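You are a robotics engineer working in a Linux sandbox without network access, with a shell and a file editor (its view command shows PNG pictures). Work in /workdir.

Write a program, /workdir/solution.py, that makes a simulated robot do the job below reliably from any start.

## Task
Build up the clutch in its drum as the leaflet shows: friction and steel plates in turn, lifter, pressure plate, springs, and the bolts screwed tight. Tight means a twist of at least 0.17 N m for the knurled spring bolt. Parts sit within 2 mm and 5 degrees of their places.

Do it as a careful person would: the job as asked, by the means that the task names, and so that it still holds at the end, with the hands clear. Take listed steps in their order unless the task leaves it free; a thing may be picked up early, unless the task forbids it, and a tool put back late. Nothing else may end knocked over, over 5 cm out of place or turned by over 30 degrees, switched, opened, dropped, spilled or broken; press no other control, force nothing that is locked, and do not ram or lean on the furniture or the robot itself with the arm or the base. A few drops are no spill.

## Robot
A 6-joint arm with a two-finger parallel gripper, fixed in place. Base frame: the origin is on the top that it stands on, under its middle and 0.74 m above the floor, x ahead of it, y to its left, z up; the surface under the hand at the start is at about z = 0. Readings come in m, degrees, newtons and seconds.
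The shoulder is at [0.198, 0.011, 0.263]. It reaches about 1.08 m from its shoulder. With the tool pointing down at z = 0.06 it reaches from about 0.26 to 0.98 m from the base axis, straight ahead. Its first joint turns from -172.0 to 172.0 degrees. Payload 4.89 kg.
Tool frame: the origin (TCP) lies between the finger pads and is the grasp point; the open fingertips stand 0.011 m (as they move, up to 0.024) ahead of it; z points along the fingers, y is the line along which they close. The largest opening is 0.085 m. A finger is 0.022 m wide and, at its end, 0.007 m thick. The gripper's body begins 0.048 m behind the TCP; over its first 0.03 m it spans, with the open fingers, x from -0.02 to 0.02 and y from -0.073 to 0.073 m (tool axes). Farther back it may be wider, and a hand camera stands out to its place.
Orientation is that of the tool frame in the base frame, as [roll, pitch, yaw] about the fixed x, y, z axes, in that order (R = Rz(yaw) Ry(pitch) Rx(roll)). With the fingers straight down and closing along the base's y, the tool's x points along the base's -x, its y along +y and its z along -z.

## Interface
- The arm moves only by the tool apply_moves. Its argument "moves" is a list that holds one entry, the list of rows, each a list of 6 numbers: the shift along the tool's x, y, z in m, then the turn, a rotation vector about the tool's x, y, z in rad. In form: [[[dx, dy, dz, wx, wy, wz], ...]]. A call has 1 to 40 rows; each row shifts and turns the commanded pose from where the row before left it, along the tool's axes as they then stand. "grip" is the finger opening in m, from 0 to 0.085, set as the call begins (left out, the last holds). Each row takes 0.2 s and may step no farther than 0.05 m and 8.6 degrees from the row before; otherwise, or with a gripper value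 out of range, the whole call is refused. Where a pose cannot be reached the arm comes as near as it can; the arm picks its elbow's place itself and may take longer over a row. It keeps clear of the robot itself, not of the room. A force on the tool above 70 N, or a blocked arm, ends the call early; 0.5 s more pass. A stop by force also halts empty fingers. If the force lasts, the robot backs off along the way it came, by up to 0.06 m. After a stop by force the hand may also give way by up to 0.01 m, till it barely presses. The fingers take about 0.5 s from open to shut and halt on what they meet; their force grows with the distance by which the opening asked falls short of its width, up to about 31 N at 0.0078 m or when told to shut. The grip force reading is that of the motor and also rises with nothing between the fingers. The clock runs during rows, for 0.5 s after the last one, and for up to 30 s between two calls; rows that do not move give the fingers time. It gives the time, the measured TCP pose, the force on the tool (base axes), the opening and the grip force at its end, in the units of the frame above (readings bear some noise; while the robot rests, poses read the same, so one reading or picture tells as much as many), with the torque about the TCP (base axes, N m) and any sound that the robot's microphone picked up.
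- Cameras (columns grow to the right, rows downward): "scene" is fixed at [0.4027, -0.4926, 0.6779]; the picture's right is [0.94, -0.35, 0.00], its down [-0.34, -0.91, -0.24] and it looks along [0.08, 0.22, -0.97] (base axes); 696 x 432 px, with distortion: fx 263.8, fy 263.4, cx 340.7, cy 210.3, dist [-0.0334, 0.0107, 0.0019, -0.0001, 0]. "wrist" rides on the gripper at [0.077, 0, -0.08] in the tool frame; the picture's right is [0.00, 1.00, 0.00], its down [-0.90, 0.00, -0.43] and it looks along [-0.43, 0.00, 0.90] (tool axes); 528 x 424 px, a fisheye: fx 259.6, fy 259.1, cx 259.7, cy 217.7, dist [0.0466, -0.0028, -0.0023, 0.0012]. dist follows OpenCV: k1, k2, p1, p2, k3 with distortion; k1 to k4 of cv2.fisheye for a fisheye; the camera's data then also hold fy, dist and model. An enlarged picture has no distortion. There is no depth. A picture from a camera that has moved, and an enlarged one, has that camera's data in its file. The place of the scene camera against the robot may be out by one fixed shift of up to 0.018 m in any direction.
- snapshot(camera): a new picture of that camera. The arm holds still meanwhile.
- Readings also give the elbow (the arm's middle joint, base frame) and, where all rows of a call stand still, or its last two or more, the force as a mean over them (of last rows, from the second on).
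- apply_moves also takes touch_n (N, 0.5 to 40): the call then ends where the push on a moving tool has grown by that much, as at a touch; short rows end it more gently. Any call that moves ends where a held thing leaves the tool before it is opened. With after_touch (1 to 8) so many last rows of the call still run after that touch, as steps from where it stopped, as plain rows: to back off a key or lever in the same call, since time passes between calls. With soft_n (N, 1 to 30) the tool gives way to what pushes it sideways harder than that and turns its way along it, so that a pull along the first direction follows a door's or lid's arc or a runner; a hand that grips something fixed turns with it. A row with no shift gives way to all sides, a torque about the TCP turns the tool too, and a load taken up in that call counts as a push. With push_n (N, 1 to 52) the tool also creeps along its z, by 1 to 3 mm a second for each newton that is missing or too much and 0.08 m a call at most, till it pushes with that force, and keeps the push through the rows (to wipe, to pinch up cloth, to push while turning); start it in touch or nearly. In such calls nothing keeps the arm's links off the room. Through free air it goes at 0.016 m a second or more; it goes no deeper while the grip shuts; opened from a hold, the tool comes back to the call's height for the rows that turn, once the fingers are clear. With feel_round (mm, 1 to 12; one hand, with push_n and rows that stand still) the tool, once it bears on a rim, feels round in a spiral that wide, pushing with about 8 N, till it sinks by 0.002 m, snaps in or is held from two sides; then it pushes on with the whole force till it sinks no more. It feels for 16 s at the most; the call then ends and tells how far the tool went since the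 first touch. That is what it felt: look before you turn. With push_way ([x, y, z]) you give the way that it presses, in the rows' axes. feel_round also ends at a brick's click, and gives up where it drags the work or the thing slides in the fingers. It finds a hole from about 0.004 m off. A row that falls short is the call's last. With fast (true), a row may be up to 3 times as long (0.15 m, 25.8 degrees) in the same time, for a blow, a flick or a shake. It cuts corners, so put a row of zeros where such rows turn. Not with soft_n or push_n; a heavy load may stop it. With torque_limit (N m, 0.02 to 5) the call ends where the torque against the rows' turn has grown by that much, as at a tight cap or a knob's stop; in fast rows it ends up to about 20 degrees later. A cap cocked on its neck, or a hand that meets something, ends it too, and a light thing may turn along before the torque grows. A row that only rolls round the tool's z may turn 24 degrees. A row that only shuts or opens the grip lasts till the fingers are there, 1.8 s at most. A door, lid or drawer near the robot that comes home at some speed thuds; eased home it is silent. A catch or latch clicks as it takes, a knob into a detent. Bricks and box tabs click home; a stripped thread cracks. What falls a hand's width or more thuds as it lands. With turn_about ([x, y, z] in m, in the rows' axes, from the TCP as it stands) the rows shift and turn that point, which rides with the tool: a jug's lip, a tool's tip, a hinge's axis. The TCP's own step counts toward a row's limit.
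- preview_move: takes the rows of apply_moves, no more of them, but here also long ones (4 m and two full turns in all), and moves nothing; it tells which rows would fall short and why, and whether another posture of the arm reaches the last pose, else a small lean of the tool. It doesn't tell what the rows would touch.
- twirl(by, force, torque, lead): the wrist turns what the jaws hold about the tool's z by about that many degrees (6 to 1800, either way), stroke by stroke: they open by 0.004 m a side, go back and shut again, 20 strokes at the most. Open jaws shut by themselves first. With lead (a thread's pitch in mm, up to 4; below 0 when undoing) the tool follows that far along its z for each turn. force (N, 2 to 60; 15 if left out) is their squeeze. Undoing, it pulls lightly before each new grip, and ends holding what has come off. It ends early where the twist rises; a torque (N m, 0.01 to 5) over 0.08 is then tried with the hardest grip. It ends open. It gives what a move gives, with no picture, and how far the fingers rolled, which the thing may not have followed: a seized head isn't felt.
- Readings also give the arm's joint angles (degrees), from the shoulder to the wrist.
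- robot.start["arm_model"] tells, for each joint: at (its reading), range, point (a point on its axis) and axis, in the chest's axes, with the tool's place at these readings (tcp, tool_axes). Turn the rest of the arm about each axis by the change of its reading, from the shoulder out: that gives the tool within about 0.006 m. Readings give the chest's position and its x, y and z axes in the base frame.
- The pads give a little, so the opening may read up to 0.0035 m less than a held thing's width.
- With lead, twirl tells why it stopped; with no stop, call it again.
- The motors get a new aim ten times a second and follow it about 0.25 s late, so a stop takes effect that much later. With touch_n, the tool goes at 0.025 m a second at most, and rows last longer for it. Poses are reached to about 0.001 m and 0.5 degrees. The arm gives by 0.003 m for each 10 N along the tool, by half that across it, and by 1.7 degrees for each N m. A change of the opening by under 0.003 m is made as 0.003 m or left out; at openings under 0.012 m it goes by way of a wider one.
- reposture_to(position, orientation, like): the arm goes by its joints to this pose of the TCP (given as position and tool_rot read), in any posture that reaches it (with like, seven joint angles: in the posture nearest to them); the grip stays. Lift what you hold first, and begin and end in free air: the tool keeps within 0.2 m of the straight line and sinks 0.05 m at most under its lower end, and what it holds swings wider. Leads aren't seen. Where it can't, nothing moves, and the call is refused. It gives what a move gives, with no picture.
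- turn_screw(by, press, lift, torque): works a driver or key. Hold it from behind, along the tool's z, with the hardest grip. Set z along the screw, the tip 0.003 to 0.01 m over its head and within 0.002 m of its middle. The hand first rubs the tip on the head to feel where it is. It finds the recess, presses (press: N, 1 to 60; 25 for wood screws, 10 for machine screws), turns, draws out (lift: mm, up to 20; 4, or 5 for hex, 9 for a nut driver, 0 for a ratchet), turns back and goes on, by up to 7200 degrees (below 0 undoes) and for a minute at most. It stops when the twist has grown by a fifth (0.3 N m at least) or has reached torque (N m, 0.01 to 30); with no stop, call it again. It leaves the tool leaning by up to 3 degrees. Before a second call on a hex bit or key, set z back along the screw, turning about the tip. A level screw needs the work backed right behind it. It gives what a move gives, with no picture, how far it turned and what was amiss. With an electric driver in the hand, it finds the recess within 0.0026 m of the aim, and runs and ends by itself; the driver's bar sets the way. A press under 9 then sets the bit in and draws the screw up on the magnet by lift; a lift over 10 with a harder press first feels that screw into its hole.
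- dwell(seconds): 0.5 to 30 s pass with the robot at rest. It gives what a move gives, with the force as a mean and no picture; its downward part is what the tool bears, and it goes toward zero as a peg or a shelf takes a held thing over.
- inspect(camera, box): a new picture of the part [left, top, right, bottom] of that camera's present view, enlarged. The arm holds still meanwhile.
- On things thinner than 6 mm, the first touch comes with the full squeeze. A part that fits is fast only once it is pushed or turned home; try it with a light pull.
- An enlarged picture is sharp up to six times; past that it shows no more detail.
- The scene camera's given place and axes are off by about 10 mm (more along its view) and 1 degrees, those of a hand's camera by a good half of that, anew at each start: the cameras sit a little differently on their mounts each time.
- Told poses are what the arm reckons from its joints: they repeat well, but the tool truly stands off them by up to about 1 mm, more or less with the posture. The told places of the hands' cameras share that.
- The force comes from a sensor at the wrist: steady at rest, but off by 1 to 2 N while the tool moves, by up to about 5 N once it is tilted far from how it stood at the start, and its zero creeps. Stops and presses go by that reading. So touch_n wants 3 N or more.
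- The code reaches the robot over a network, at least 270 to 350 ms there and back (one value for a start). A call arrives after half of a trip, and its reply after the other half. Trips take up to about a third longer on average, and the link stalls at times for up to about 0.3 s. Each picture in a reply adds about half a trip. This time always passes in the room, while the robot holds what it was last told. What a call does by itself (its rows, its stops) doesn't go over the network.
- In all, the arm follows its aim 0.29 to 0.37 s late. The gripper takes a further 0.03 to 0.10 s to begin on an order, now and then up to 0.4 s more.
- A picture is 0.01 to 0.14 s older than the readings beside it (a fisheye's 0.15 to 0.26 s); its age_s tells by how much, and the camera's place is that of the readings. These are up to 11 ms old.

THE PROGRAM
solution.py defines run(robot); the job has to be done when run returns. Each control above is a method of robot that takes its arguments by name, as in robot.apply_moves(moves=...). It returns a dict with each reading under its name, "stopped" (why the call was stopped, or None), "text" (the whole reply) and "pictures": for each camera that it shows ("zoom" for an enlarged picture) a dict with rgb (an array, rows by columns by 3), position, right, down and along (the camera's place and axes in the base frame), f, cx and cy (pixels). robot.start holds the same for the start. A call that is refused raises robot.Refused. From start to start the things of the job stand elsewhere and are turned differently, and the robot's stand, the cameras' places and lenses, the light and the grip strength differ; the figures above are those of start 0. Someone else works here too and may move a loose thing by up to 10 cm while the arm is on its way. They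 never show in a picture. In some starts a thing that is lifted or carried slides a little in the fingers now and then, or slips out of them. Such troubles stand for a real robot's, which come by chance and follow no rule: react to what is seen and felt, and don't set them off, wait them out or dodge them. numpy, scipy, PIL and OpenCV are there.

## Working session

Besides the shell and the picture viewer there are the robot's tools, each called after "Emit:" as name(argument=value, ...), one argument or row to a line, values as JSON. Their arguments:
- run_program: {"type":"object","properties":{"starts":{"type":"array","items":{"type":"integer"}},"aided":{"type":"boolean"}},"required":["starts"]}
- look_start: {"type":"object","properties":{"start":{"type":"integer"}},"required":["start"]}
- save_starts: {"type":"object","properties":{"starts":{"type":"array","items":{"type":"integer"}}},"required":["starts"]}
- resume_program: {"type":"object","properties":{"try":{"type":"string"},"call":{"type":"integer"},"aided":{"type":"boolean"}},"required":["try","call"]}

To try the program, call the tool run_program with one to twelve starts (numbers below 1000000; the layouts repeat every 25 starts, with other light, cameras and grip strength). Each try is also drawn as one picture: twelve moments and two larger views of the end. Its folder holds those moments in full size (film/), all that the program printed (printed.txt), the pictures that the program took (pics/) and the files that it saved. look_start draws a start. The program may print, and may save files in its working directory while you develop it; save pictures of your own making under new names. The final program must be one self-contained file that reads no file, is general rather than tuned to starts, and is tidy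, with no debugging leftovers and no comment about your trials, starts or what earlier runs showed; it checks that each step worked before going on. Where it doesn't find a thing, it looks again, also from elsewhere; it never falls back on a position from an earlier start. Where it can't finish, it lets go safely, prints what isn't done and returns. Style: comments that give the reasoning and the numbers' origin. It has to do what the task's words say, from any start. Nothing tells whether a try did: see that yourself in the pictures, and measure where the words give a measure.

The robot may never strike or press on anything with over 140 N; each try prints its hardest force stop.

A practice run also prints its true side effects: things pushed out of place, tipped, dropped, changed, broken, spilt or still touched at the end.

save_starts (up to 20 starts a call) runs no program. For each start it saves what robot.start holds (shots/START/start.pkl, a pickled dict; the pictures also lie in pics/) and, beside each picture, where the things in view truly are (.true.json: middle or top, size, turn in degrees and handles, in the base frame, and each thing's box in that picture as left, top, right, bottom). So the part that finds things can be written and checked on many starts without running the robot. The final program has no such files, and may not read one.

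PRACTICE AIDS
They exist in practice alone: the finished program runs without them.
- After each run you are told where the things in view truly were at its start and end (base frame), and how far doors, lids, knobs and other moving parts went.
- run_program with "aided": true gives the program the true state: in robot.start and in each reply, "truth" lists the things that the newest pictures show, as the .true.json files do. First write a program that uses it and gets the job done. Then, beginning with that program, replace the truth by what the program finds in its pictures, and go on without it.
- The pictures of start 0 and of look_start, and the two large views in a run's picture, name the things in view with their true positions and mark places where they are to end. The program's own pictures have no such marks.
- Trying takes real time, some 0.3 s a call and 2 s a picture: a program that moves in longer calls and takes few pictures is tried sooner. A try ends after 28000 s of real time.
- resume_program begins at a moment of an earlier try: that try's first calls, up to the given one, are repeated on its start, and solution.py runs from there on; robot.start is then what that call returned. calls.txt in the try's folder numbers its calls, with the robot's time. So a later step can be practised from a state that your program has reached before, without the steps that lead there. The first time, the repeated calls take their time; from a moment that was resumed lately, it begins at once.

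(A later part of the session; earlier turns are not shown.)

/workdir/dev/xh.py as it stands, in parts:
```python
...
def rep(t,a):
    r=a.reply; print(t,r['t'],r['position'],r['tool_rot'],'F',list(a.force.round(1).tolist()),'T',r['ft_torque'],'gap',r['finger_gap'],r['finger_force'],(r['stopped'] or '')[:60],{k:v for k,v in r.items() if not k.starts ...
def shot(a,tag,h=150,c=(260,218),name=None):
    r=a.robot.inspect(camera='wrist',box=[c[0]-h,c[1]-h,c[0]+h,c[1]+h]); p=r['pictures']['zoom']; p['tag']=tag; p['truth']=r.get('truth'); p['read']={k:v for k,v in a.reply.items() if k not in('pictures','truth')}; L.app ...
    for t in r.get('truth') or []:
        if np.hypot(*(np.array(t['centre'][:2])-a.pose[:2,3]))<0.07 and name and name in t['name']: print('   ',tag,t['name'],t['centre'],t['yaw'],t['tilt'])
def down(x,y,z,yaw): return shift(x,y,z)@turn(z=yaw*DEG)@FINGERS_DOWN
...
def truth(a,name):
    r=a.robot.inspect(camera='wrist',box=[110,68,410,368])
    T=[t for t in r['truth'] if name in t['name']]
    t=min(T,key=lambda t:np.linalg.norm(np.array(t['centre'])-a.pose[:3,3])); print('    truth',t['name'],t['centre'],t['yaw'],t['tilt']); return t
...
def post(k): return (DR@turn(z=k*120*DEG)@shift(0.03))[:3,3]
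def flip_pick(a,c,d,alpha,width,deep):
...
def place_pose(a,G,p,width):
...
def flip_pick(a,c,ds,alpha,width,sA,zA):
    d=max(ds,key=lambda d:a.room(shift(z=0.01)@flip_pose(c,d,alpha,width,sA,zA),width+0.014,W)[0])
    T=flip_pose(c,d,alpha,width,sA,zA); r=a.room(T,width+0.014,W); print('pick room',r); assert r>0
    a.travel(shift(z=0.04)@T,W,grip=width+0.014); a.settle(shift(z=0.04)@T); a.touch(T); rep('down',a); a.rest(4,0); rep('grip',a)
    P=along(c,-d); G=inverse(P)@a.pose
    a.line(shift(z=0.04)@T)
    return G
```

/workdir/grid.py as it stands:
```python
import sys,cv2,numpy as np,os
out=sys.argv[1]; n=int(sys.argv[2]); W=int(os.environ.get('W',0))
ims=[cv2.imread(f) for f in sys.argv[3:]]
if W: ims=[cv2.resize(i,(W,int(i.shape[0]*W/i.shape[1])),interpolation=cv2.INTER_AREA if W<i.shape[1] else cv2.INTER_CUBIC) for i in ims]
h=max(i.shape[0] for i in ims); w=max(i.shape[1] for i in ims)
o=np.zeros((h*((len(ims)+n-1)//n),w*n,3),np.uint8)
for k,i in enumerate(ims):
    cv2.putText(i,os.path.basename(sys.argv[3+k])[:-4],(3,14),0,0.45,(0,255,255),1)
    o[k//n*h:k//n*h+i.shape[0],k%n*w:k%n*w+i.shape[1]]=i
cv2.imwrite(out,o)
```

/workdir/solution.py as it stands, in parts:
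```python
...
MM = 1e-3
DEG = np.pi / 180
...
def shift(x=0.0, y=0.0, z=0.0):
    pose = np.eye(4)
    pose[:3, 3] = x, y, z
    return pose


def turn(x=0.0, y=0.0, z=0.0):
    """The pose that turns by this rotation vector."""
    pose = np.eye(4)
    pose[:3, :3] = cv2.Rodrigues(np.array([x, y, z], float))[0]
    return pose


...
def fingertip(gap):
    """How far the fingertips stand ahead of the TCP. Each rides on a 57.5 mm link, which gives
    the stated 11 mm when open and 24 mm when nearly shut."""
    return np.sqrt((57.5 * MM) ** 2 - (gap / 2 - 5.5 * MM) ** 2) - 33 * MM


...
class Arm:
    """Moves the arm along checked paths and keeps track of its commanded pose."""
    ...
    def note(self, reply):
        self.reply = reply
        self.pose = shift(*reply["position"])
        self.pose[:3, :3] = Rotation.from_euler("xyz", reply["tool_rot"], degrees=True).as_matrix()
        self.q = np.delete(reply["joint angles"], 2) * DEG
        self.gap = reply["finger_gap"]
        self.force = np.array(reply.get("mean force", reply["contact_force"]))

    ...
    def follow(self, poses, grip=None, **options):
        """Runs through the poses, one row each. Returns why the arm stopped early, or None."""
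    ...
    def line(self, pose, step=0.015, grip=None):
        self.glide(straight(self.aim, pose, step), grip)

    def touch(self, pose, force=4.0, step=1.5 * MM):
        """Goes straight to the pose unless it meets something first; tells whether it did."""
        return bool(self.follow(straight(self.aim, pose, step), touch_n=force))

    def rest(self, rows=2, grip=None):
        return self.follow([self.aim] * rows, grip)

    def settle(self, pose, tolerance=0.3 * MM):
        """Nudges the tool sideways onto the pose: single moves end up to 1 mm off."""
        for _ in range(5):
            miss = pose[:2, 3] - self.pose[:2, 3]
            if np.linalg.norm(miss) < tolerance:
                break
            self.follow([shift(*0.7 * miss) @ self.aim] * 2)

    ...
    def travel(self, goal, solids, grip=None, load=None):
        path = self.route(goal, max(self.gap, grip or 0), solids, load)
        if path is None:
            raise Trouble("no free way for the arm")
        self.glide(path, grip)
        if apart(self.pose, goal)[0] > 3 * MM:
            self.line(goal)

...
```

Emit:
resume_program(
  try="runs/014_start9",
  call=283,
  aided=true,
)

```text
start 9: the program ran to its end; ended at 689 s after 66 calls; force stops 0; side effects: none; picture: runs/016_start9/film.png
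truly, at the start (base frame, m): friction plate middle [0.665, 0.488, 0.016], turned -129.0 degrees; steel plate middle [0.772, 0.621, 0.015], turned -118.0 degrees; friction plate middle [0.796, 0.383, 0.016], turned -107.0 degrees; steel plate middle [0.903, 0.516, 0.015], turned -96.0 degrees; friction plate middle [0.551, 0.015, 0.016], turned -91.0 degrees; clutch lifter middle [0.38, 0.002, 0.014], turned 118.0 degrees; pressure plate middle [0.355, -0.139, 0.016], turned -159.0 degrees; clutch spring middle [0.473, 0.281, 0.008], turned -152.0 degrees; clutch spring middle [0.312, 0.203, 0.008], turned 111.0 degrees; clutch spring middle [0.238, 0.174, 0.008], turned -135.0 degrees; knurled spring bolt middle [0.403, 0.286, 0.012], turned 63.0 degrees; knurled spring bolt middle [0.345, 0.257, 0.012], turned 140.0 degrees; knurled spring bolt middle [0.499, 0.321, 0.012], turned -40.0 degrees; small parts stand middle [0.385, 0.103, 0.015], turned -135.0 degrees
truly, at the end (base frame, m): friction plate middle [0.608, 0.241, 0.042], turned -135.0 degrees; friction plate middle [0.608, 0.241, 0.047], turned -90.0 degrees; friction plate middle [0.608, 0.24, 0.053], turned -90.0 degrees; pressure plate middle [0.608, 0.241, 0.06], turned -135.0 degrees; clutch spring middle [0.616, 0.269, 0.062], turned -15.0 degrees; clutch spring middle [0.578, 0.233, 0.062], turned 105.0 degrees; clutch spring middle [0.63, 0.219, 0.062], turned -135.0 degrees; knurled spring bolt middle [0.403, 0.286, 0.012], turned 63.0 degrees; knurled spring bolt middle [0.345, 0.257, 0.012], turned 140.0 degrees; knurled spring bolt middle [0.499, 0.321, 0.012], turned -40.0 degrees; ribbed drip mat middle [0.551, 0.015, 0.007], turned -135.0 degrees; leaflet middle [0.83, 0.019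, 0.133], turned -135.0 degrees; small parts stand middle [0.385, 0.103, 0.015], turned -135.0 degrees; ribbed drip mat middle [0.784, 0.502, 0.007], turned -129.0 degrees
 [-1.1, -0.7, -0.8] T [0.01, -0.12, 0.15] gap 0.0296 0.1  
grip 571.5 [0.4645, 0.297, 0.0255] [179.8, -49.7, -61.8] F [-1.0, -1.0, -0.9] T [0.01, -0.12, 0.13] gap 0.0168 26.3  
    held clutch spring [0.473, 0.281, 0.048] -152.0 90
place 1.146785316617159
    over clutch spring [0.615, 0.27, 0.083] -15.0 0
want [0.61587974 0.26927371 0.0836    ]
    truth clutch spring [0.615, 0.27, 0.083] -15.0 0
in 600.7 [0.6214, 0.2856, 0.0962] [-179.6, 40.4, 75.2] F [-1.5, -0.7, -1.4] T [0.07, -0.05, 0.05] gap 0.0168 25.7 stopped in row 6: the force on the tool changed by as much a 
    in clutch spring [0.617, 0.269, 0.078] -15.0 0
    rel clutch spring [0.616, 0.269, 0.062] -15.0 0
pick room [0.00197299]
down 622.4 [0.3292, 0.2097, 0.0252] [-179.9, -49.8, -159.1] F [-1.8, 0.7, 0.2] T [-0.01, -0.19, 0.14] gap 0.03 0.0  
grip 624.4 [0.3293, 0.2097, 0.0251] [-179.9, -49.8, -159.1] F [-1.8, 0.7, 0.3] T [-0.01, -0.2, 0.14] gap 0.0168 25.4  
    held clutch spring [0.311, 0.203, 0.048] 111.0 90
place 1.1454568320131995
    over clutch spring [0.616, 0.269, 0.062] -15.0 0
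    over clutch spring [0.579, 0.233, 0.083] 105.0 0
want [0.57911816 0.2325506  0.0836    ]
    truth clutch spring [0.579, 0.233, 0.083] 105.0 0
in 638.2 [0.5629, 0.2279, 0.0885] [179.7, 40.4, -164.9] F [0.5, 0.5, -0.7] T [-0.04, 0.0, -0.05] gap 0.0168 26.3  
    in clutch spring [0.616, 0.269, 0.062] -15.0 0
    in clutch spring [0.579, 0.233, 0.07] 105.0 0
    rel clutch spring [0.616, 0.269, 0.062] -15.0 0
    rel clutch spring [0.579, 0.233, 0.062] 105.0 0
pick room [0.00197299]
down 654.8 [0.226, 0.1868, 0.0253] [180.0, -50.1, -44.8] F [-0.2, -0.7, -1.3] T [-0.03, -0.1, 0.07] gap 0.03 0.0  
grip 656.8 [0.2259, 0.1868, 0.0253] [180.0, -50.1, -44.8] F [-0.3, -0.7, -1.3] T [-0.01, -0.12, 0.09] gap 0.0168 26.2  
    held clutch spring [0.238, 0.174, 0.048] -135.0 90
place 1.1414509457889335
    over clutch spring [0.616, 0.269, 0.062] -15.0 0
    over clutch spring [0.579, 0.233, 0.062] 105.0 0
    over clutch spring [0.629, 0.22, 0.083] -135.0 0
want [0.62930209 0.21907569 0.0836    ]
    truth clutch spring [0.629, 0.22, 0.083] -135.0 0
in 684.1 [0.6425, 0.2061, 0.0878] [-179.7, 40.0, -44.8] F [-3.0, 4.1, 1.9] T [-0.23, -0.07, 0.1] gap 0.0168 25.9  
    in clutch spring [0.616, 0.269, 0.061] -15.0 0
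    in clutch spring [0.579, 0.233, 0.061] 105.0 0
    in clutch spring [0.63, 0.219, 0.07] -135.0 0
    rel clutch spring [0.616, 0.269, 0.062] -15.0 0
    rel clutch spring [0.63, 0.219, 0.062] -135.0 0
```

```bash
cd /workdir; tail -1 runs/016_start9/calls.txt; W=400 python grid.py pics/g.png 4 $(ls runs/016_start9/pics/*.png | tail -12)
```

```text
349 688.6 s inspect
```

View /workdir/pics/g.png

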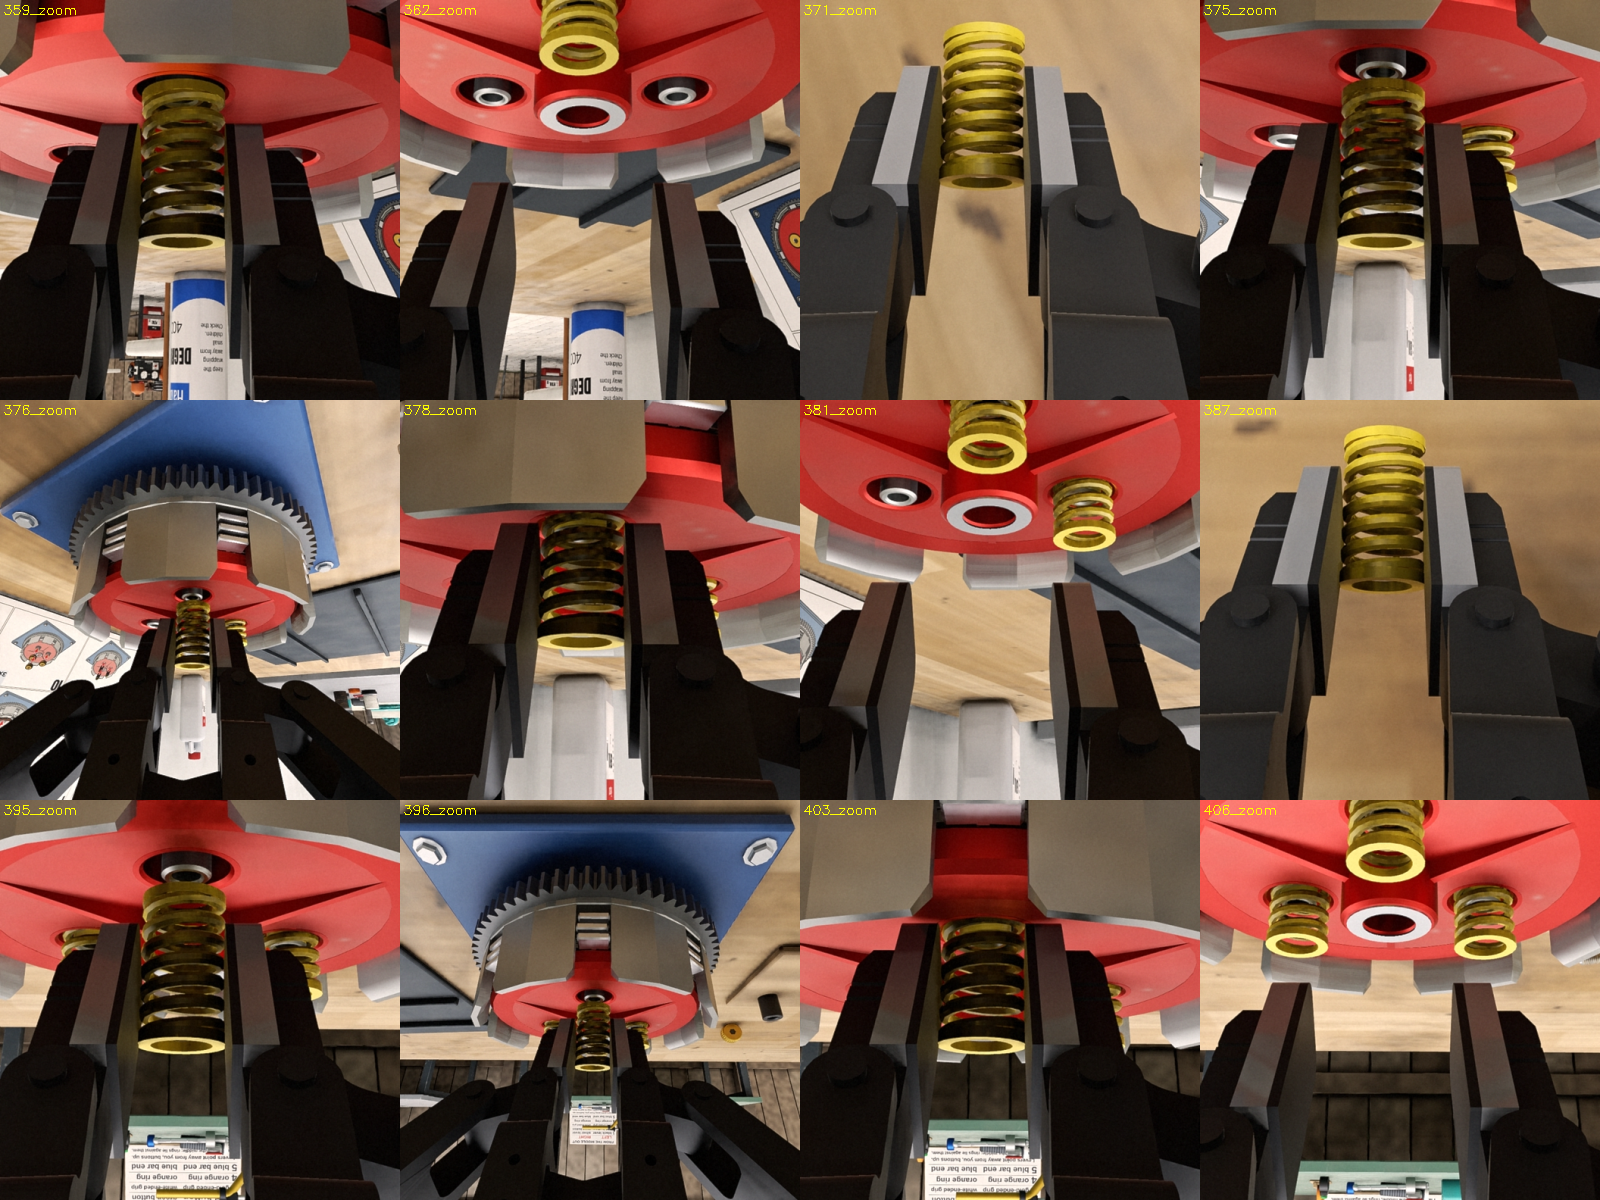

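```bash
cd /workdir; cat > dev/e1.py <<'EOF'
def run(robot):
    a=Arm(robot)
    for k,(x,y,yaw) in enumerate([(0.403,0.286,63)]):
        d=np.array([np.cos((yaw)*DEG),np.sin((yaw)*DEG),0])
        c=np.array([x,y,0.012])
        G=flip_pick(a,c,[d],50*DEG,0.024,-0.0105,0.004); shot(a,'held',70,(260,280),name='bolt')
        p=post((k+1)%3)+[0,0,0.077+0.0165+0.004]
        T=place_pose(a,G,p,0.024)
        a.travel(shift(z=0.02)@T,W); a.line(T); a.settle(T); shot(a,'over',70,(260,260),name='bolt'); print('want',p)
        t=truth(a,'bolt'); e=p[:2]-t['centre'][:2]
        if np.linalg.norm(e)>0.0008: T=shift(*e)@T; a.settle(T)
        a.touch(shift(z=-0.026)@T); rep('in',a); shot(a,'in',70,(260,260),name='bolt')
        a.rest(3,0.034); a.line(shift(z=0.02)@T); shot(a,'rel',70,(260,220),name='bolt')
        t=truth(a,'bolt'); y=-45+120*(k+1)+180
        z=t['centre'][2]+0.0165-0.010+fingertip(0.024)
        a.travel(down(*p[:2],z+0.02,y),W); a.settle(down(*p[:2],z+0.02,y)); a.touch(down(*p[:2],z,y)); rep('down',a)
        for i in range(3):
            a.note(robot.twirl(by=720,force=15,torque=0.05,lead=1)); a.aim=a.pose; print(a.reply['text']); shot(a,'tw',70,(260,260),name='bolt')
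EOF
cat src/*.py dev/xh.py dev/e1.py > solution.py
```

```text
(no output)
```

Emit:
resume_program(
  try="runs/016_start9",
  call=349,
  aided=true,
)

```text
start 9: the program crashed; ended at 689 s after 0 calls; force stops 0; side effects: none; picture: runs/017_start9/film.png
truly, at the start (base frame, m): friction plate middle [0.665, 0.488, 0.016], turned -129.0 degrees; steel plate middle [0.772, 0.621, 0.015], turned -118.0 degrees; friction plate middle [0.796, 0.383, 0.016], turned -107.0 degrees; steel plate middle [0.903, 0.516, 0.015], turned -96.0 degrees; friction plate middle [0.551, 0.015, 0.016], turned -91.0 degrees; clutch lifter middle [0.38, 0.002, 0.014], turned 118.0 degrees; pressure plate middle [0.355, -0.139, 0.016], turned -159.0 degrees; clutch spring middle [0.473, 0.281, 0.008], turned -152.0 degrees; clutch spring middle [0.312, 0.203, 0.008], turned 111.0 degrees; clutch spring middle [0.238, 0.174, 0.008], turned -135.0 degrees; knurled spring bolt middle [0.403, 0.286, 0.012], turned 63.0 degrees; knurled spring bolt middle [0.345, 0.257, 0.012], turned 140.0 degrees; knurled spring bolt middle [0.499, 0.321, 0.012], turned -40.0 degrees; small parts stand middle [0.385, 0.103, 0.015], turned -135.0 degrees
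truly, at the end (base frame, m): friction plate middle [0.608, 0.241, 0.042], turned -135.0 degrees; friction plate middle [0.608, 0.241, 0.047], turned -90.0 degrees; friction plate middle [0.608, 0.24, 0.053], turned -90.0 degrees; pressure plate middle [0.608, 0.241, 0.06], turned -135.0 degrees; clutch spring middle [0.616, 0.269, 0.062], turned -15.0 degrees; clutch spring middle [0.578, 0.233, 0.062], turned 105.0 degrees; clutch spring middle [0.63, 0.219, 0.062], turned -135.0 degrees; knurled spring bolt middle [0.403, 0.286, 0.012], turned 63.0 degrees; knurled spring bolt middle [0.345, 0.257, 0.012], turned 140.0 degrees; knurled spring bolt middle [0.499, 0.321, 0.012], turned -40.0 degrees; ribbed drip mat middle [0.551, 0.015, 0.007], turned -135.0 degrees; leaflet middle [0.83, 0.019, 0.133], turned -135.0 degrees; small parts stand middle [0.385, 0.103, 0.015], turned -135.0 degrees; ribbed drip mat middle [0.784, 0.502, 0.007], turned -129.0 degrees
pick room [-0.01031851]
Traceback (most recent call last):
  File "solution.py", line 518, in run
    G=flip_pick(a,c,[d],50*DEG,0.024,-0.0105,0.004); shot(a,'held',70,(260,280),name='bolt')
  File "solution.py", line 508, in flip_pick
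    T=flip_pose(c,d,alpha,width,sA,zA); r=a.room(T,width+0.014,W); print('pick room',r); assert r>0
                                                                                                ^^^
AssertionError
```

```bash
cd /workdir; sed -i 's/(0.403,0.286,63)/(0.499,0.321,-40)/' dev/e1.py; cat src/*.py dev/xh.py dev/e1.py > solution.py
```

```text
(no output)
```

Emit:
resume_program(
  try="runs/016_start9",
  call=349,
  aided=true,
)

```text
start 9: the program ran to its end; ended at 914 s after 37 calls; force stops 0; side effects: none; picture: runs/018_start9/film.png
truly, at the start (base frame, m): friction plate middle [0.665, 0.488, 0.016], turned -129.0 degrees; steel plate middle [0.772, 0.621, 0.015], turned -118.0 degrees; friction plate middle [0.796, 0.383, 0.016], turned -107.0 degrees; steel plate middle [0.903, 0.516, 0.015], turned -96.0 degrees; friction plate middle [0.551, 0.015, 0.016], turned -91.0 degrees; clutch lifter middle [0.38, 0.002, 0.014], turned 118.0 degrees; pressure plate middle [0.355, -0.139, 0.016], turned -159.0 degrees; clutch spring middle [0.473, 0.281, 0.008], turned -152.0 degrees; clutch spring middle [0.312, 0.203, 0.008], turned 111.0 degrees; clutch spring middle [0.238, 0.174, 0.008], turned -135.0 degrees; knurled spring bolt middle [0.403, 0.286, 0.012], turned 63.0 degrees; knurled spring bolt middle [0.345, 0.257, 0.012], turned 140.0 degrees; knurled spring bolt middle [0.499, 0.321, 0.012], turned -40.0 degrees; small parts stand middle [0.385, 0.103, 0.015], turned -135.0 degrees
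truly, at the end (base frame, m): friction plate middle [0.608, 0.241, 0.042], turned -135.0 degrees; friction plate middle [0.608, 0.241, 0.047], turned -90.0 degrees; steel plate middle [0.608, 0.241, 0.05], turned -90.0 degrees; friction plate middle [0.608, 0.24, 0.053], turned -90.0 degrees; clutch lifter middle [0.608, 0.241, 0.055], turned 118.0 degrees; pressure plate middle [0.608, 0.241, 0.06], turned -135.0 degrees; clutch spring middle [0.616, 0.269, 0.061], turned -15.0 degrees; clutch spring middle [0.578, 0.233, 0.062], turned 105.0 degrees; clutch spring middle [0.63, 0.219, 0.062], turned -135.0 degrees; knurled spring bolt middle [0.403, 0.286, 0.012], turned 63.0 degrees; knurled spring bolt middle [0.345, 0.257, 0.012], turned 140.0 degrees; knurled spring bolt middle [0.616, 0.27, 0.072], turned -140.0 degrees; ribbed drip mat middle [0.551, 0.015, 0.007], turned -135.0 degrees; small parts stand middle [0.385, 0.103, 0.015], turned -135.0 degrees; ribbed drip mat middle [0.784, 0.502, 0.007], turned -129.0 degrees; leaflet middle [0.83, 0.019, 0.133], turned -135.0 degrees
pick room [0.0047962]
down 706.3 [0.4826, 0.335, 0.0291] [179.9, -50.1, -39.7] F [-0.5, -0.9, -1.2] T [0.0, -0.12, 0.1] gap 0.038 0.0  
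grip 708.3 [0.4825, 0.335, 0.0291] [179.9, -50.1, -39.7] F [-0.4, -0.7, -1.2] T [-0.01, -0.13, 0.08] gap 0.0236 25.4  
    held knurled spring bolt [0.499, 0.321, 0.052] -107.0 90
place 1.1414497560320394
    over knurled spring bolt [0.616, 0.27, 0.097] 71.0 2
want [0.61587974 0.26927371 0.0975    ]
    truth knurled spring bolt [0.616, 0.27, 0.097] 71.0 2
in 732.5 [0.6206, 0.286, 0.1002] [-179.8, 39.7, 75.4] F [-0.5, -1.3, -0.8] T [0.02, -0.06, 0.11] gap 0.0236 25.8 stopped in row 16: the force on the tool changed by as much  
    in knurled spring bolt [0.616, 0.27, 0.078] 73.0 0
    rel knurled spring bolt [0.616, 0.27, 0.078] 73.0 0
    truth knurled spring bolt [0.616, 0.27, 0.078] 73.0 0
down 751.4 [0.6157, 0.2685, 0.1096] [179.9, 0.2, 75.0] F [-0.3, 0.4, 0.1] T [-0.07, -0.04, -0.01] gap 0.034 0.1  
t: 806.7
position: [0.6164, 0.2684, 0.1074]
tool_rot: [-179.1, 0.2, 74.9]
contact_force: [-0.4, 0.0, -0.6]
mean force: [-0.49, -0.05, -0.35]
ft_torque: [0.0, -0.05, 0.0]
finger_gap: 0.0352
finger_force: 0.0
joint angles: [13.1, 31.9, 0.0, 102.1, 133.2, 89.7, 118.2]
elbow: [0.277, 0.058, 0.6241]
chest position: [0.0, -0.0, 0.263]
chest axes: [[1.0, 0.0, 0.0], [0.0, 1.0, 0.0], [0.0, 0.0, 1.0]]
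fingers rolled: 720.0
strokes: 5
    tw knurled spring bolt [0.616, 0.27, 0.076] 73.0 0
t: 861.1
position: [0.6164, 0.2684, 0.1056]
tool_rot: [-179.1, -0.3, 75.3]
contact_force: [-0.3, 0.3, -0.9]
mean force: [-0.28, 0.21, -0.88]
ft_torque: [-0.05, -0.04, 0.0]
finger_gap: 0.0352
finger_force: 0.0
joint angles: [13.0, 32.0, 0.0, 102.4, 133.8, 89.3, 117.7]
elbow: [0.2781, 0.0569, 0.6232]
chest position: [0.0, -0.0, 0.263]
chest axes: [[1.0, 0.0, 0.0], [0.0, 1.0, 0.0], [0.0, 0.0, 1.0]]
fingers rolled: 720.0
strokes: 5
    tw knurled spring bolt [0.616, 0.27, 0.074] 72.0 0
t: 913.2
position: [0.6163, 0.269, 0.1048]
tool_rot: [-179.7, -1.0, 103.5]
contact_force: [-0.2, 0.3, -0.6]
mean force: [-0.26, 0.2, -0.72]
ft_torque: [-0.04, -0.03, 0.0]
finger_gap: 0.0352
finger_force: 0.1
joint angles: [12.9, 32.0, 0.0, 102.8, 134.5, 89.0, 89.3]
elbow: [0.2781, 0.0569, 0.6232]
chest position: [0.0, -0.0, 0.263]
chest axes: [[1.0, 0.0, 0.0], [0.0, 1.0, 0.0], [0.0, 0.0, 1.0]]
fingers rolled: 570.0
strokes: 5
stopped: the twist at the wrist rose to the torque asked for
    tw knurled spring bolt [0.616, 0.27, 0.072] -140.0 0
```

```bash
cd /workdir; tail -1 runs/018_start9/calls.txt; cat > dev/e1.py <<'EOF'
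def run(robot):
    a=Arm(robot)
    T=a.pose.copy()
    for j in range(2):
        a.line(T@turn(z=-60*DEG),grip=0.034)
        a.rest(4,0); rep('grip',a)
        for i in range(8):
            a.follow([a.aim@turn(z=5*DEG*s) for s in (1,2,3,3,3)],torque_limit=0.3); rep('turn',a)
            if i%2: truth(a,'bolt')
        a.rest(3,0.034)
EOF
cat src/*.py dev/xh.py dev/e1.py > solution.py
```

```text
386 913.5 s inspect
```

Emit:
resume_program(
  try="runs/018_start9",
  call=386,
  aided=true,
)

```text
start 9: the program ran to its end; ended at 970 s after 30 calls; force stops 0; side effects: none; picture: runs/019_start9/film.png
truly, at the start (base frame, m): friction plate middle [0.665, 0.488, 0.016], turned -129.0 degrees; steel plate middle [0.772, 0.621, 0.015], turned -118.0 degrees; friction plate middle [0.796, 0.383, 0.016], turned -107.0 degrees; steel plate middle [0.903, 0.516, 0.015], turned -96.0 degrees; friction plate middle [0.551, 0.015, 0.016], turned -91.0 degrees; clutch lifter middle [0.38, 0.002, 0.014], turned 118.0 degrees; pressure plate middle [0.355, -0.139, 0.016], turned -159.0 degrees; clutch spring middle [0.473, 0.281, 0.008], turned -152.0 degrees; clutch spring middle [0.312, 0.203, 0.008], turned 111.0 degrees; clutch spring middle [0.238, 0.174, 0.008], turned -135.0 degrees; knurled spring bolt middle [0.403, 0.286, 0.012], turned 63.0 degrees; knurled spring bolt middle [0.345, 0.257, 0.012], turned 140.0 degrees; knurled spring bolt middle [0.499, 0.321, 0.012], turned -40.0 degrees; small parts stand middle [0.385, 0.103, 0.015], turned -135.0 degrees
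truly, at the end (base frame, m): friction plate middle [0.608, 0.241, 0.042], turned -135.0 degrees; friction plate middle [0.608, 0.241, 0.047], turned -90.0 degrees; steel plate middle [0.608, 0.241, 0.05], turned -90.0 degrees; friction plate middle [0.608, 0.24, 0.053], turned -90.0 degrees; pressure plate middle [0.608, 0.241, 0.06], turned -135.0 degrees; clutch spring middle [0.615, 0.269, 0.061], turned -15.0 degrees; clutch spring middle [0.578, 0.233, 0.061], turned 105.0 degrees; clutch spring middle [0.629, 0.219, 0.061], turned -135.0 degrees; knurled spring bolt middle [0.403, 0.286, 0.012], turned 63.0 degrees; knurled spring bolt middle [0.345, 0.257, 0.012], turned 140.0 degrees; knurled spring bolt middle [0.616, 0.27, 0.072], turned 93.0 degrees; ribbed drip mat middle [0.551, 0.015, 0.007], turned -135.0 degrees; small parts stand middle [0.385, 0.103, 0.015], turned -135.0 degrees; ribbed drip mat middle [0.784, 0.502, 0.007], turned -129.0 degrees; leaflet middle [0.83, 0.019, 0.133], turned -135.0 degrees
[-178.8, -0.4, 96.4] F [-0.4, -0.6, -0.2] T [0.11, -0.28, 0.09] gap 0.0236 25.9  
    truth knurled spring bolt [0.616, 0.27, 0.072] 162.0 0
turn 934.3 [0.6167, 0.2691, 0.1043] [-178.7, -0.1, 81.1] F [-0.1, 0.0, -0.6] T [-0.01, -0.05, 0.09] gap 0.0236 26.3  
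turn 937.1 [0.6168, 0.269, 0.1043] [-178.6, 0.2, 66.0] F [-0.2, -0.4, -0.4] T [0.07, 0.11, 0.01] gap 0.0236 26.1  
    truth knurled spring bolt [0.616, 0.27, 0.072] 132.0 0
turn 940.0 [0.6168, 0.269, 0.1043] [-178.7, 0.5, 51.2] F [-0.3, 0.2, -0.3] T [-0.16, -0.14, 0.11] gap 0.0236 25.3  
turn 942.8 [0.617, 0.2691, 0.1041] [-178.8, 0.9, 36.2] F [-0.3, -0.1, -0.6] T [-0.03, -0.05, 0.06] gap 0.0232 25.7  
    truth knurled spring bolt [0.616, 0.27, 0.072] 117.0 0
grip 954.4 [0.6159, 0.269, 0.1039] [-179.8, -1.4, 155.9] F [0.6, 0.8, 0.0] T [-0.09, 0.06, -0.01] gap 0.0232 25.9  
turn 956.4 [0.6162, 0.269, 0.1038] [-179.5, -1.3, 142.3] F [0.2, 0.6, -0.5] T [-0.01, 0.01, -0.18] gap 0.0232 25.8 stopped in row 4: the torque grew by the amount asked; the c 
turn 957.8 [0.6162, 0.269, 0.1038] [-179.5, -1.3, 139.9] F [-0.5, 0.3, -0.2] T [-0.09, -0.1, -0.22] gap 0.0232 25.7 stopped in row 3: the torque grew by the amount asked; the c 
    truth knurled spring bolt [0.616, 0.27, 0.072] 107.0 0
turn 959.6 [0.6162, 0.2689, 0.1038] [-179.6, -1.3, 136.2] F [-0.2, -0.1, -0.5] T [0.04, -0.08, -0.26] gap 0.0232 25.6 stopped in row 3: the torque grew by the amount asked; the c 
turn 961.0 [0.6161, 0.269, 0.1037] [-179.6, -1.3, 131.9] F [-0.8, 0.5, 0.2] T [-0.06, -0.09, -0.25] gap 0.0232 25.9 stopped in row 3: the torque grew by the amount asked; the c 
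    truth knurled spring bolt [0.616, 0.27, 0.072] 100.0 0
turn 962.8 [0.6161, 0.269, 0.1037] [-179.6, -1.3, 129.2] F [0.0, 0.6, -1.0] T [-0.08, -0.02, -0.26] gap 0.0232 26.4 stopped in row 3: the torque grew by the amount asked; the c 
turn 964.1 [0.6161, 0.269, 0.1037] [-179.6, -1.3, 126.9] F [0.0, 0.3, -0.9] T [-0.02, -0.02, -0.19] gap 0.0232 25.8 stopped in row 3: the torque grew by the amount asked; the c 
    truth knurled spring bolt [0.616, 0.27, 0.072] 96.0 0
turn 965.9 [0.6161, 0.269, 0.1037] [-179.6, -1.4, 124.8] F [-0.5, -0.1, -0.8] T [0.03, -0.06, -0.2] gap 0.0232 25.6 stopped in row 3: the torque grew by the amount asked; the c 
turn 967.2 [0.6161, 0.269, 0.1037] [-179.7, -1.4, 123.1] F [-0.2, 0.2, -0.2] T [-0.03, -0.06, -0.2] gap 0.0232 25.4 stopped in row 3: the torque grew by the amount asked; the c 
    truth knurled spring bolt [0.616, 0.27, 0.072] 93.0 0
```

```bash
cd /workdir; head -12 runs/019_start9/printed.txt
```

```text
grip 922.2 [0.6164, 0.2689, 0.1045] [-179.6, -1.4, 155.9] F [0.4, 0.6, 0.1] T [-0.07, 0.04, 0.01] gap 0.0236 26.4  
turn 924.2 [0.6164, 0.2689, 0.1045] [-179.6, -1.4, 141.1] F [0.3, -0.1, -0.4] T [0.04, -0.01, 0.05] gap 0.0236 25.7  
turn 926.1 [0.6165, 0.2689, 0.1045] [-179.3, -1.4, 126.0] F [-0.9, -0.5, -0.4] T [0.14, -0.22, 0.06] gap 0.0236 26.1  
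    truth knurled spring bolt [0.616, 0.27, 0.072] -169.0 0
turn 928.6 [0.6165, 0.269, 0.1044] [-179.0, -0.8, 111.2] F [-0.8, -0.5, -0.7] T [0.15, -0.2, 0.09] gap 0.0236 25.4  
turn 931.0 [0.6166, 0.2691, 0.1044] [-178.8, -0.4, 96.4] F [-0.4, -0.6, -0.2] T [0.11, -0.28, 0.09] gap 0.0236 25.9  
    truth knurled spring bolt [0.616, 0.27, 0.072] 162.0 0
turn 934.3 [0.6167, 0.2691, 0.1043] [-178.7, -0.1, 81.1] F [-0.1, 0.0, -0.6] T [-0.01, -0.05, 0.09] gap 0.0236 26.3  
turn 937.1 [0.6168, 0.269, 0.1043] [-178.6, 0.2, 66.0] F [-0.2, -0.4, -0.4] T [0.07, 0.11, 0.01] gap 0.0236 26.1  
    truth knurled spring bolt [0.616, 0.27, 0.072] 132.0 0
turn 940.0 [0.6168, 0.269, 0.1043] [-178.7, 0.5, 51.2] F [-0.3, 0.2, -0.3] T [-0.16, -0.14, 0.11] gap 0.0236 25.3  
turn 942.8 [0.617, 0.2691, 0.1041] [-178.8, 0.9, 36.2] F [-0.3, -0.1, -0.6] T [-0.03, -0.05, 0.06] gap 0.0232 25.7  
```

```bash
cd /workdir; cat > dev/e1.py <<'EOF'
def run(robot):
    a=Arm(robot)
    for tq in (0.17,0.2,0.25,0.3,0.4,0.5,0.7,1.0):
        a.note(robot.twirl(by=360,force=15,torque=tq,lead=1)); a.aim=a.pose; print(tq,a.reply['t'],a.reply['position'],a.reply['text'].split('chest axes')[1].split('\n',1)[1].replace('\n','; ')); truth(a,'bolt')
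EOF
cat src/*.py dev/xh.py dev/e1.py > solution.py
```

```text
(no output)
```

Emit:
resume_program(
  try="runs/018_start9",
  call=386,
  aided=true,
)

```text
start 9: the program ran to its end; ended at 1102 s after 16 calls; force stops 0; side effects: none; picture: runs/020_start9/film.png
truly, at the start (base frame, m): friction plate middle [0.665, 0.488, 0.016], turned -129.0 degrees; steel plate middle [0.772, 0.621, 0.015], turned -118.0 degrees; friction plate middle [0.796, 0.383, 0.016], turned -107.0 degrees; steel plate middle [0.903, 0.516, 0.015], turned -96.0 degrees; friction plate middle [0.551, 0.015, 0.016], turned -91.0 degrees; clutch lifter middle [0.38, 0.002, 0.014], turned 118.0 degrees; pressure plate middle [0.355, -0.139, 0.016], turned -159.0 degrees; clutch spring middle [0.473, 0.281, 0.008], turned -152.0 degrees; clutch spring middle [0.312, 0.203, 0.008], turned 111.0 degrees; clutch spring middle [0.238, 0.174, 0.008], turned -135.0 degrees; knurled spring bolt middle [0.403, 0.286, 0.012], turned 63.0 degrees; knurled spring bolt middle [0.345, 0.257, 0.012], turned 140.0 degrees; knurled spring bolt middle [0.499, 0.321, 0.012], turned -40.0 degrees; small parts stand middle [0.385, 0.103, 0.015], turned -135.0 degrees
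truly, at the end (base frame, m): friction plate middle [0.608, 0.241, 0.042], turned -135.0 degrees; friction plate middle [0.608, 0.241, 0.047], turned -90.0 degrees; steel plate middle [0.608, 0.241, 0.05], turned -90.0 degrees; friction plate middle [0.608, 0.241, 0.053], turned -90.0 degrees; clutch lifter middle [0.608, 0.241, 0.055], turned 118.0 degrees; pressure plate middle [0.607, 0.241, 0.06], turned -136.0 degrees; clutch spring middle [0.615, 0.269, 0.061], turned -15.0 degrees; clutch spring middle [0.578, 0.233, 0.061], turned 104.0 degrees; clutch spring middle [0.629, 0.22, 0.061], turned -135.0 degrees; knurled spring bolt middle [0.403, 0.286, 0.012], turned 63.0 degrees; knurled spring bolt middle [0.345, 0.257, 0.012], turned 140.0 degrees; knurled spring bolt middle [0.616, 0.27, 0.072], turned 72.0 degrees; ribbed drip mat middle [0.551, 0.015, 0.007], turned -135.0 degrees; small parts stand middle [0.385, 0.103, 0.015], turned -135.0 degrees; ribbed drip mat middle [0.784, 0.502, 0.007], turned -129.0 degrees; leaflet middle [0.83, 0.019, 0.133], turned -135.0 degrees
0.17 931.2 [0.6166, 0.2689, 0.1036] fingers rolled: 36.0; strokes: 2; stopped: the twist at the wrist rose to the torque asked for
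    truth knurled spring bolt [0.616, 0.27, 0.072] 168.0 0
0.2 944.3 [0.6165, 0.2688, 0.1036] fingers rolled: 0.0; strokes: 2; stopped: the twist at the wrist rose to the torque asked for
    truth knurled spring bolt [0.616, 0.27, 0.072] 150.0 0
0.25 958.8 [0.6166, 0.2686, 0.1037] fingers rolled: 26.0; strokes: 2; stopped: the twist at the wrist rose to the torque asked for
    truth knurled spring bolt [0.616, 0.27, 0.072] 123.0 0
0.3 972.5 [0.6165, 0.2687, 0.1037] fingers rolled: 0.0; strokes: 2; stopped: the twist at the wrist rose to the torque asked for
    truth knurled spring bolt [0.616, 0.27, 0.072] 107.0 0
0.4 1012.8 [0.6163, 0.2689, 0.1028] fingers rolled: 360.0; strokes: 5
    truth knurled spring bolt [0.616, 0.27, 0.072] 83.0 0
0.5 1044.5 [0.6164, 0.2687, 0.1021] fingers rolled: 360.0; strokes: 3
    truth knurled spring bolt [0.616, 0.27, 0.072] 78.0 0
0.7 1072.8 [0.6172, 0.2675, 0.1012] fingers rolled: 360.0; strokes: 3
    truth knurled spring bolt [0.616, 0.27, 0.072] 75.0 0
1.0 1101.2 [0.6173, 0.2679, 0.1] fingers rolled: 360.0; strokes: 3
    truth knurled spring bolt [0.616, 0.27, 0.072] 72.0 0
```

```bash
cd /workdir; grep -n inspect runs/018_start9/calls.txt | tail -9 | tr '\n' ';'; cat > dev/e1.py <<'EOF'
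def run(robot):
    a=Arm(robot); a.opening=0
    T=a.pose.copy(); p=post(1); truth(a,'bolt')
    for e in ((0,0),(1,0),(-1,0),(0,1),(0,-1),(2,0),(-2,0),(0,2),(3,0),(0,-2)):
        U=shift(e[0]*MM,e[1]*MM)@T; a.line(U); a.settle(U); a.touch(shift(z=-0.026)@a.aim); print(e,((a.pose[:3,3]-T[:3,3])/MM).round(1),a.force)
    shot(a,'in',70,(260,260),name='bolt')
    a.rest(3,0.034); a.line(shift(z=0.02)@T); shot(a,'rel',70,(260,220),name='bolt')
    t=truth(a,'bolt'); y=-45+120+180
    z=0.078+0.0165-0.010+fingertip(0.024)
    a.travel(down(*p[:2],z+0.02,y),W); a.settle(down(*p[:2],z+0.02,y)); shot(a,'rel',70,(260,240),name='bolt'); a.touch(down(*p[:2],z,y)); rep('down',a)
    for i in range(2):
        a.note(robot.twirl(by=360,force=15,torque=0.25,lead=1)); a.aim=a.pose; rep('tw',a); shot(a,'tw',70,(260,260),name='bolt')
EOF
cat src/*.py dev/xh.py dev/e1.py > solution.py
```

```text
358:358 710.4 s inspect;366:366 727.9 s inspect;367:367 728.4 s inspect;369:369 732.8 s inspect;372:372 737.0 s inspect;373:373 737.5 s inspect;382:382 807.0 s inspect;384:384 861.4 s inspect;386:386 913.5 s inspect;
```

Emit:
resume_program(
  try="runs/018_start9",
  call=367,
  aided=true,
)

```text
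start 9: the program crashed; ended at 790 s after 34 calls; force stops 0; side effects: clutch bolt is still touched; picture: runs/021_start9/film.png
truly, at the start (base frame, m): friction plate middle [0.665, 0.488, 0.016], turned -129.0 degrees; steel plate middle [0.772, 0.621, 0.015], turned -118.0 degrees; friction plate middle [0.796, 0.383, 0.016], turned -107.0 degrees; steel plate middle [0.903, 0.516, 0.015], turned -96.0 degrees; friction plate middle [0.551, 0.015, 0.016], turned -91.0 degrees; clutch lifter middle [0.38, 0.002, 0.014], turned 118.0 degrees; pressure plate middle [0.355, -0.139, 0.016], turned -159.0 degrees; clutch spring middle [0.473, 0.281, 0.008], turned -152.0 degrees; clutch spring middle [0.312, 0.203, 0.008], turned 111.0 degrees; clutch spring middle [0.238, 0.174, 0.008], turned -135.0 degrees; knurled spring bolt middle [0.403, 0.286, 0.012], turned 63.0 degrees; knurled spring bolt middle [0.345, 0.257, 0.012], turned 140.0 degrees; knurled spring bolt middle [0.499, 0.321, 0.012], turned -40.0 degrees; small parts stand middle [0.385, 0.103, 0.015], turned -135.0 degrees
truly, at the end (base frame, m): friction plate middle [0.608, 0.241, 0.042], turned -135.0 degrees; friction plate middle [0.608, 0.241, 0.047], turned -90.0 degrees; friction plate middle [0.608, 0.24, 0.053], turned -90.0 degrees; pressure plate middle [0.608, 0.241, 0.06], turned -135.0 degrees; clutch spring middle [0.616, 0.269, 0.062], turned -15.0 degrees; clutch spring middle [0.578, 0.233, 0.062], turned 105.0 degrees; clutch spring middle [0.63, 0.219, 0.062], turned -135.0 degrees; knurled spring bolt middle [0.403, 0.286, 0.012], turned 63.0 degrees; knurled spring bolt middle [0.345, 0.257, 0.012], turned 140.0 degrees; knurled spring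 bolt middle [0.616, 0.27, 0.078], turned 54.0 degrees; ribbed drip mat middle [0.784, 0.502, 0.007], turned -129.0 degrees; ribbed drip mat middle [0.551, 0.015, 0.007], turned -135.0 degrees; small parts stand middle [0.385, 0.103, 0.015], turned -135.0 degrees; leaflet middle [0.83, 0.019, 0.133], turned -135.0 degrees
    truth knurled spring bolt [0.615, 0.27, 0.097] 75.0 0
(0, 0) [  0.5  -0.5 -19.4] [-0.2 -0.9  0.7]
(1, 0) [  0.6  -0.5 -18.6] [-1.1 -0.7 -0.6]
(-1, 0) [  0.1  -1.  -16.3] [ 2.6 -2.1 -3.4]
(0, 1) [  0.7  -0.3 -15.3] [ 0.7 -3.2 -0.6]
(0, -1) [  0.5  -0.7 -14.6] [-0.3 -0.7 -0.9]
(2, 0) [ 2.5  4.2 -5.4] [1.9 8.1 4.9]
Traceback (most recent call last):
  File "solution.py", line 517, in run
    U=shift(e[0]*MM,e[1]*MM)@T; a.line(U); a.settle(U); a.touch(shift(z=-0.026)@a.aim); print(e,((a.pose[:3,3]-T[:3,3])/MM).round(1),a.force)
                                ~~~~~~^^^
  File "solution.py", line 387, in line
    self.glide(straight(self.aim, pose, step), grip)
    ~~~~~~~~~~^^^^^^^^^^^^^^^^^^^^^^^^^^^^^^^^^^^^^^
  File "solution.py", line 382, in glide
    raise Trouble(stopped)
<run_path>.Trouble: stopped in row 2: the held thing left the tool; the commanded pose is now the measured one
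```

```bash
cd /workdir; W=400 python grid.py pics/g.png 4 $(ls runs/021_start9/pics/*.png | tail -6)
```

```text
(no output)
```

View /workdir/pics/g.png

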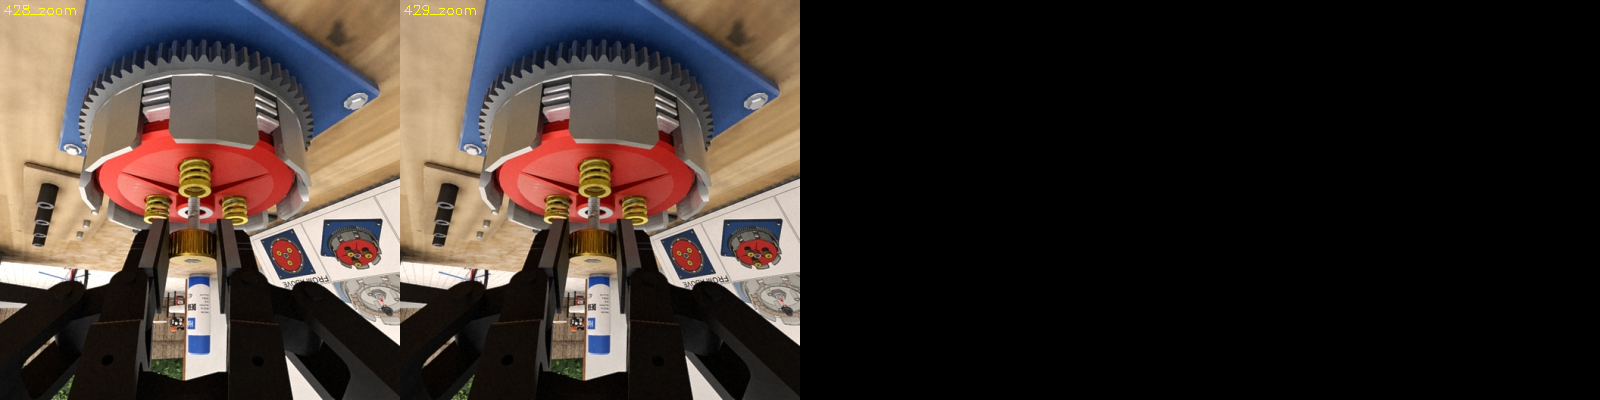

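```bash
cd /workdir; cat > dev/e1.py <<'EOF'
def run(robot):
    a=Arm(robot); a.opening=0
    T=shift(0.0006,-0.0005)@a.pose; p=post(1); truth(a,'bolt')
    for e in ((0,4),(3,0),(0,-2.5),(2,0),(-2,0),(0,2),(0,-1.5),(1.5,0),(-1.5,0),(1,0),(-1,0),(0,1),(0,-1),(0,0)):
        U=shift(e[0]*MM,e[1]*MM)@T; a.line(U); a.settle(U); s=((a.pose[:3,3]-T[:3,3])/MM).round(1); a.touch(shift(z=-0.026)@a.aim); print(e,s,((a.pose[:3,3]-T[:3,3])/MM).round(1),a.force); truth(a,'bolt')
        if a.touch(shift(z=0.005)@a.aim,step=0.001): rep('held',a); break
    shot(a,'in',70,(260,260),name='bolt')
EOF
cat src/*.py dev/xh.py dev/e1.py > solution.py
```

```text
(no output)
```

Emit:
resume_program(
  try="runs/018_start9",
  call=367,
  aided=true,
)

```text
start 9: the program ran to its end; ended at 783 s after 33 calls; force stops 0; side effects: clutch bolt is still touched; picture: runs/022_start9/film.png
truly, at the start (base frame, m): friction plate middle [0.665, 0.488, 0.016], turned -129.0 degrees; steel plate middle [0.772, 0.621, 0.015], turned -118.0 degrees; friction plate middle [0.796, 0.383, 0.016], turned -107.0 degrees; steel plate middle [0.903, 0.516, 0.015], turned -96.0 degrees; friction plate middle [0.551, 0.015, 0.016], turned -91.0 degrees; clutch lifter middle [0.38, 0.002, 0.014], turned 118.0 degrees; pressure plate middle [0.355, -0.139, 0.016], turned -159.0 degrees; clutch spring middle [0.473, 0.281, 0.008], turned -152.0 degrees; clutch spring middle [0.312, 0.203, 0.008], turned 111.0 degrees; clutch spring middle [0.238, 0.174, 0.008], turned -135.0 degrees; knurled spring bolt middle [0.403, 0.286, 0.012], turned 63.0 degrees; knurled spring bolt middle [0.345, 0.257, 0.012], turned 140.0 degrees; knurled spring bolt middle [0.499, 0.321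, 0.012], turned -40.0 degrees; small parts stand middle [0.385, 0.103, 0.015], turned -135.0 degrees
truly, at the end (base frame, m): friction plate middle [0.608, 0.241, 0.042], turned -135.0 degrees; friction plate middle [0.608, 0.241, 0.047], turned -90.0 degrees; friction plate middle [0.608, 0.24, 0.053], turned -90.0 degrees; pressure plate middle [0.608, 0.241, 0.06], turned -135.0 degrees; clutch spring middle [0.616, 0.27, 0.062], turned -14.0 degrees; clutch spring middle [0.578, 0.233, 0.062], turned 105.0 degrees; clutch spring middle [0.63, 0.219, 0.062], turned -135.0 degrees; knurled spring bolt middle [0.403, 0.286, 0.012], turned 63.0 degrees; knurled spring bolt middle [0.345, 0.257, 0.012], turned 140.0 degrees; knurled spring bolt middle [0.616, 0.27, 0.078], turned 68.0 degrees; ribbed drip mat middle [0.784, 0.502, 0.007], turned -129.0 degrees; ribbed drip mat middle [0.551, 0.015, 0.007], turned -135.0 degrees; small parts stand middle [0.385, 0.103, 0.015], turned -135.0 degrees; leaflet middle [0.83, 0.019, 0.133], turned -135.0 degrees
    truth knurled spring bolt [0.615, 0.27, 0.097] 75.0 0
(0, 4) [0.3 3.7 0.6] [ -0.1   3.8 -16.4] [-0.8 -1.1 -0.4]
    truth knurled spring bolt [0.616, 0.274, 0.081] 75.0 0
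(3, 0) [ 3.   0.1 -0.4] [  3.2   0.2 -16.5] [-1.2 -1.1 -0.2]
    truth knurled spring bolt [0.619, 0.27, 0.081] 75.0 0
(0, -2.5) [ 0.1 -2.7 -0.6] [  0.3  -2.7 -16.4] [-1.  -0.7 -0.6]
    truth knurled spring bolt [0.616, 0.267, 0.081] 75.0 0
(2, 0) [ 1.8  0.2 -0.4] [  0.4  -0.2 -18.6] [-3.8 -1.1 -1.6]
    truth knurled spring bolt [0.616, 0.27, 0.079] 68.0 0
(-2, 0) [-1.8  0.5  1.1] [ -0.2   0.6 -18.5] [ 2.3  1.8 -1.1]
    truth knurled spring bolt [0.616, 0.27, 0.078] 68.0 0
held 782.8 [0.6203, 0.2865, 0.1013] [179.3, 39.6, 75.1] F [2.4, 1.9, -0.7] T [0.02, -0.14, 0.14] gap 0.0232 25.4 stopped in row 3: the force on the tool changed by as much a 
    in knurled spring bolt [0.616, 0.27, 0.078] 68.0 0
```

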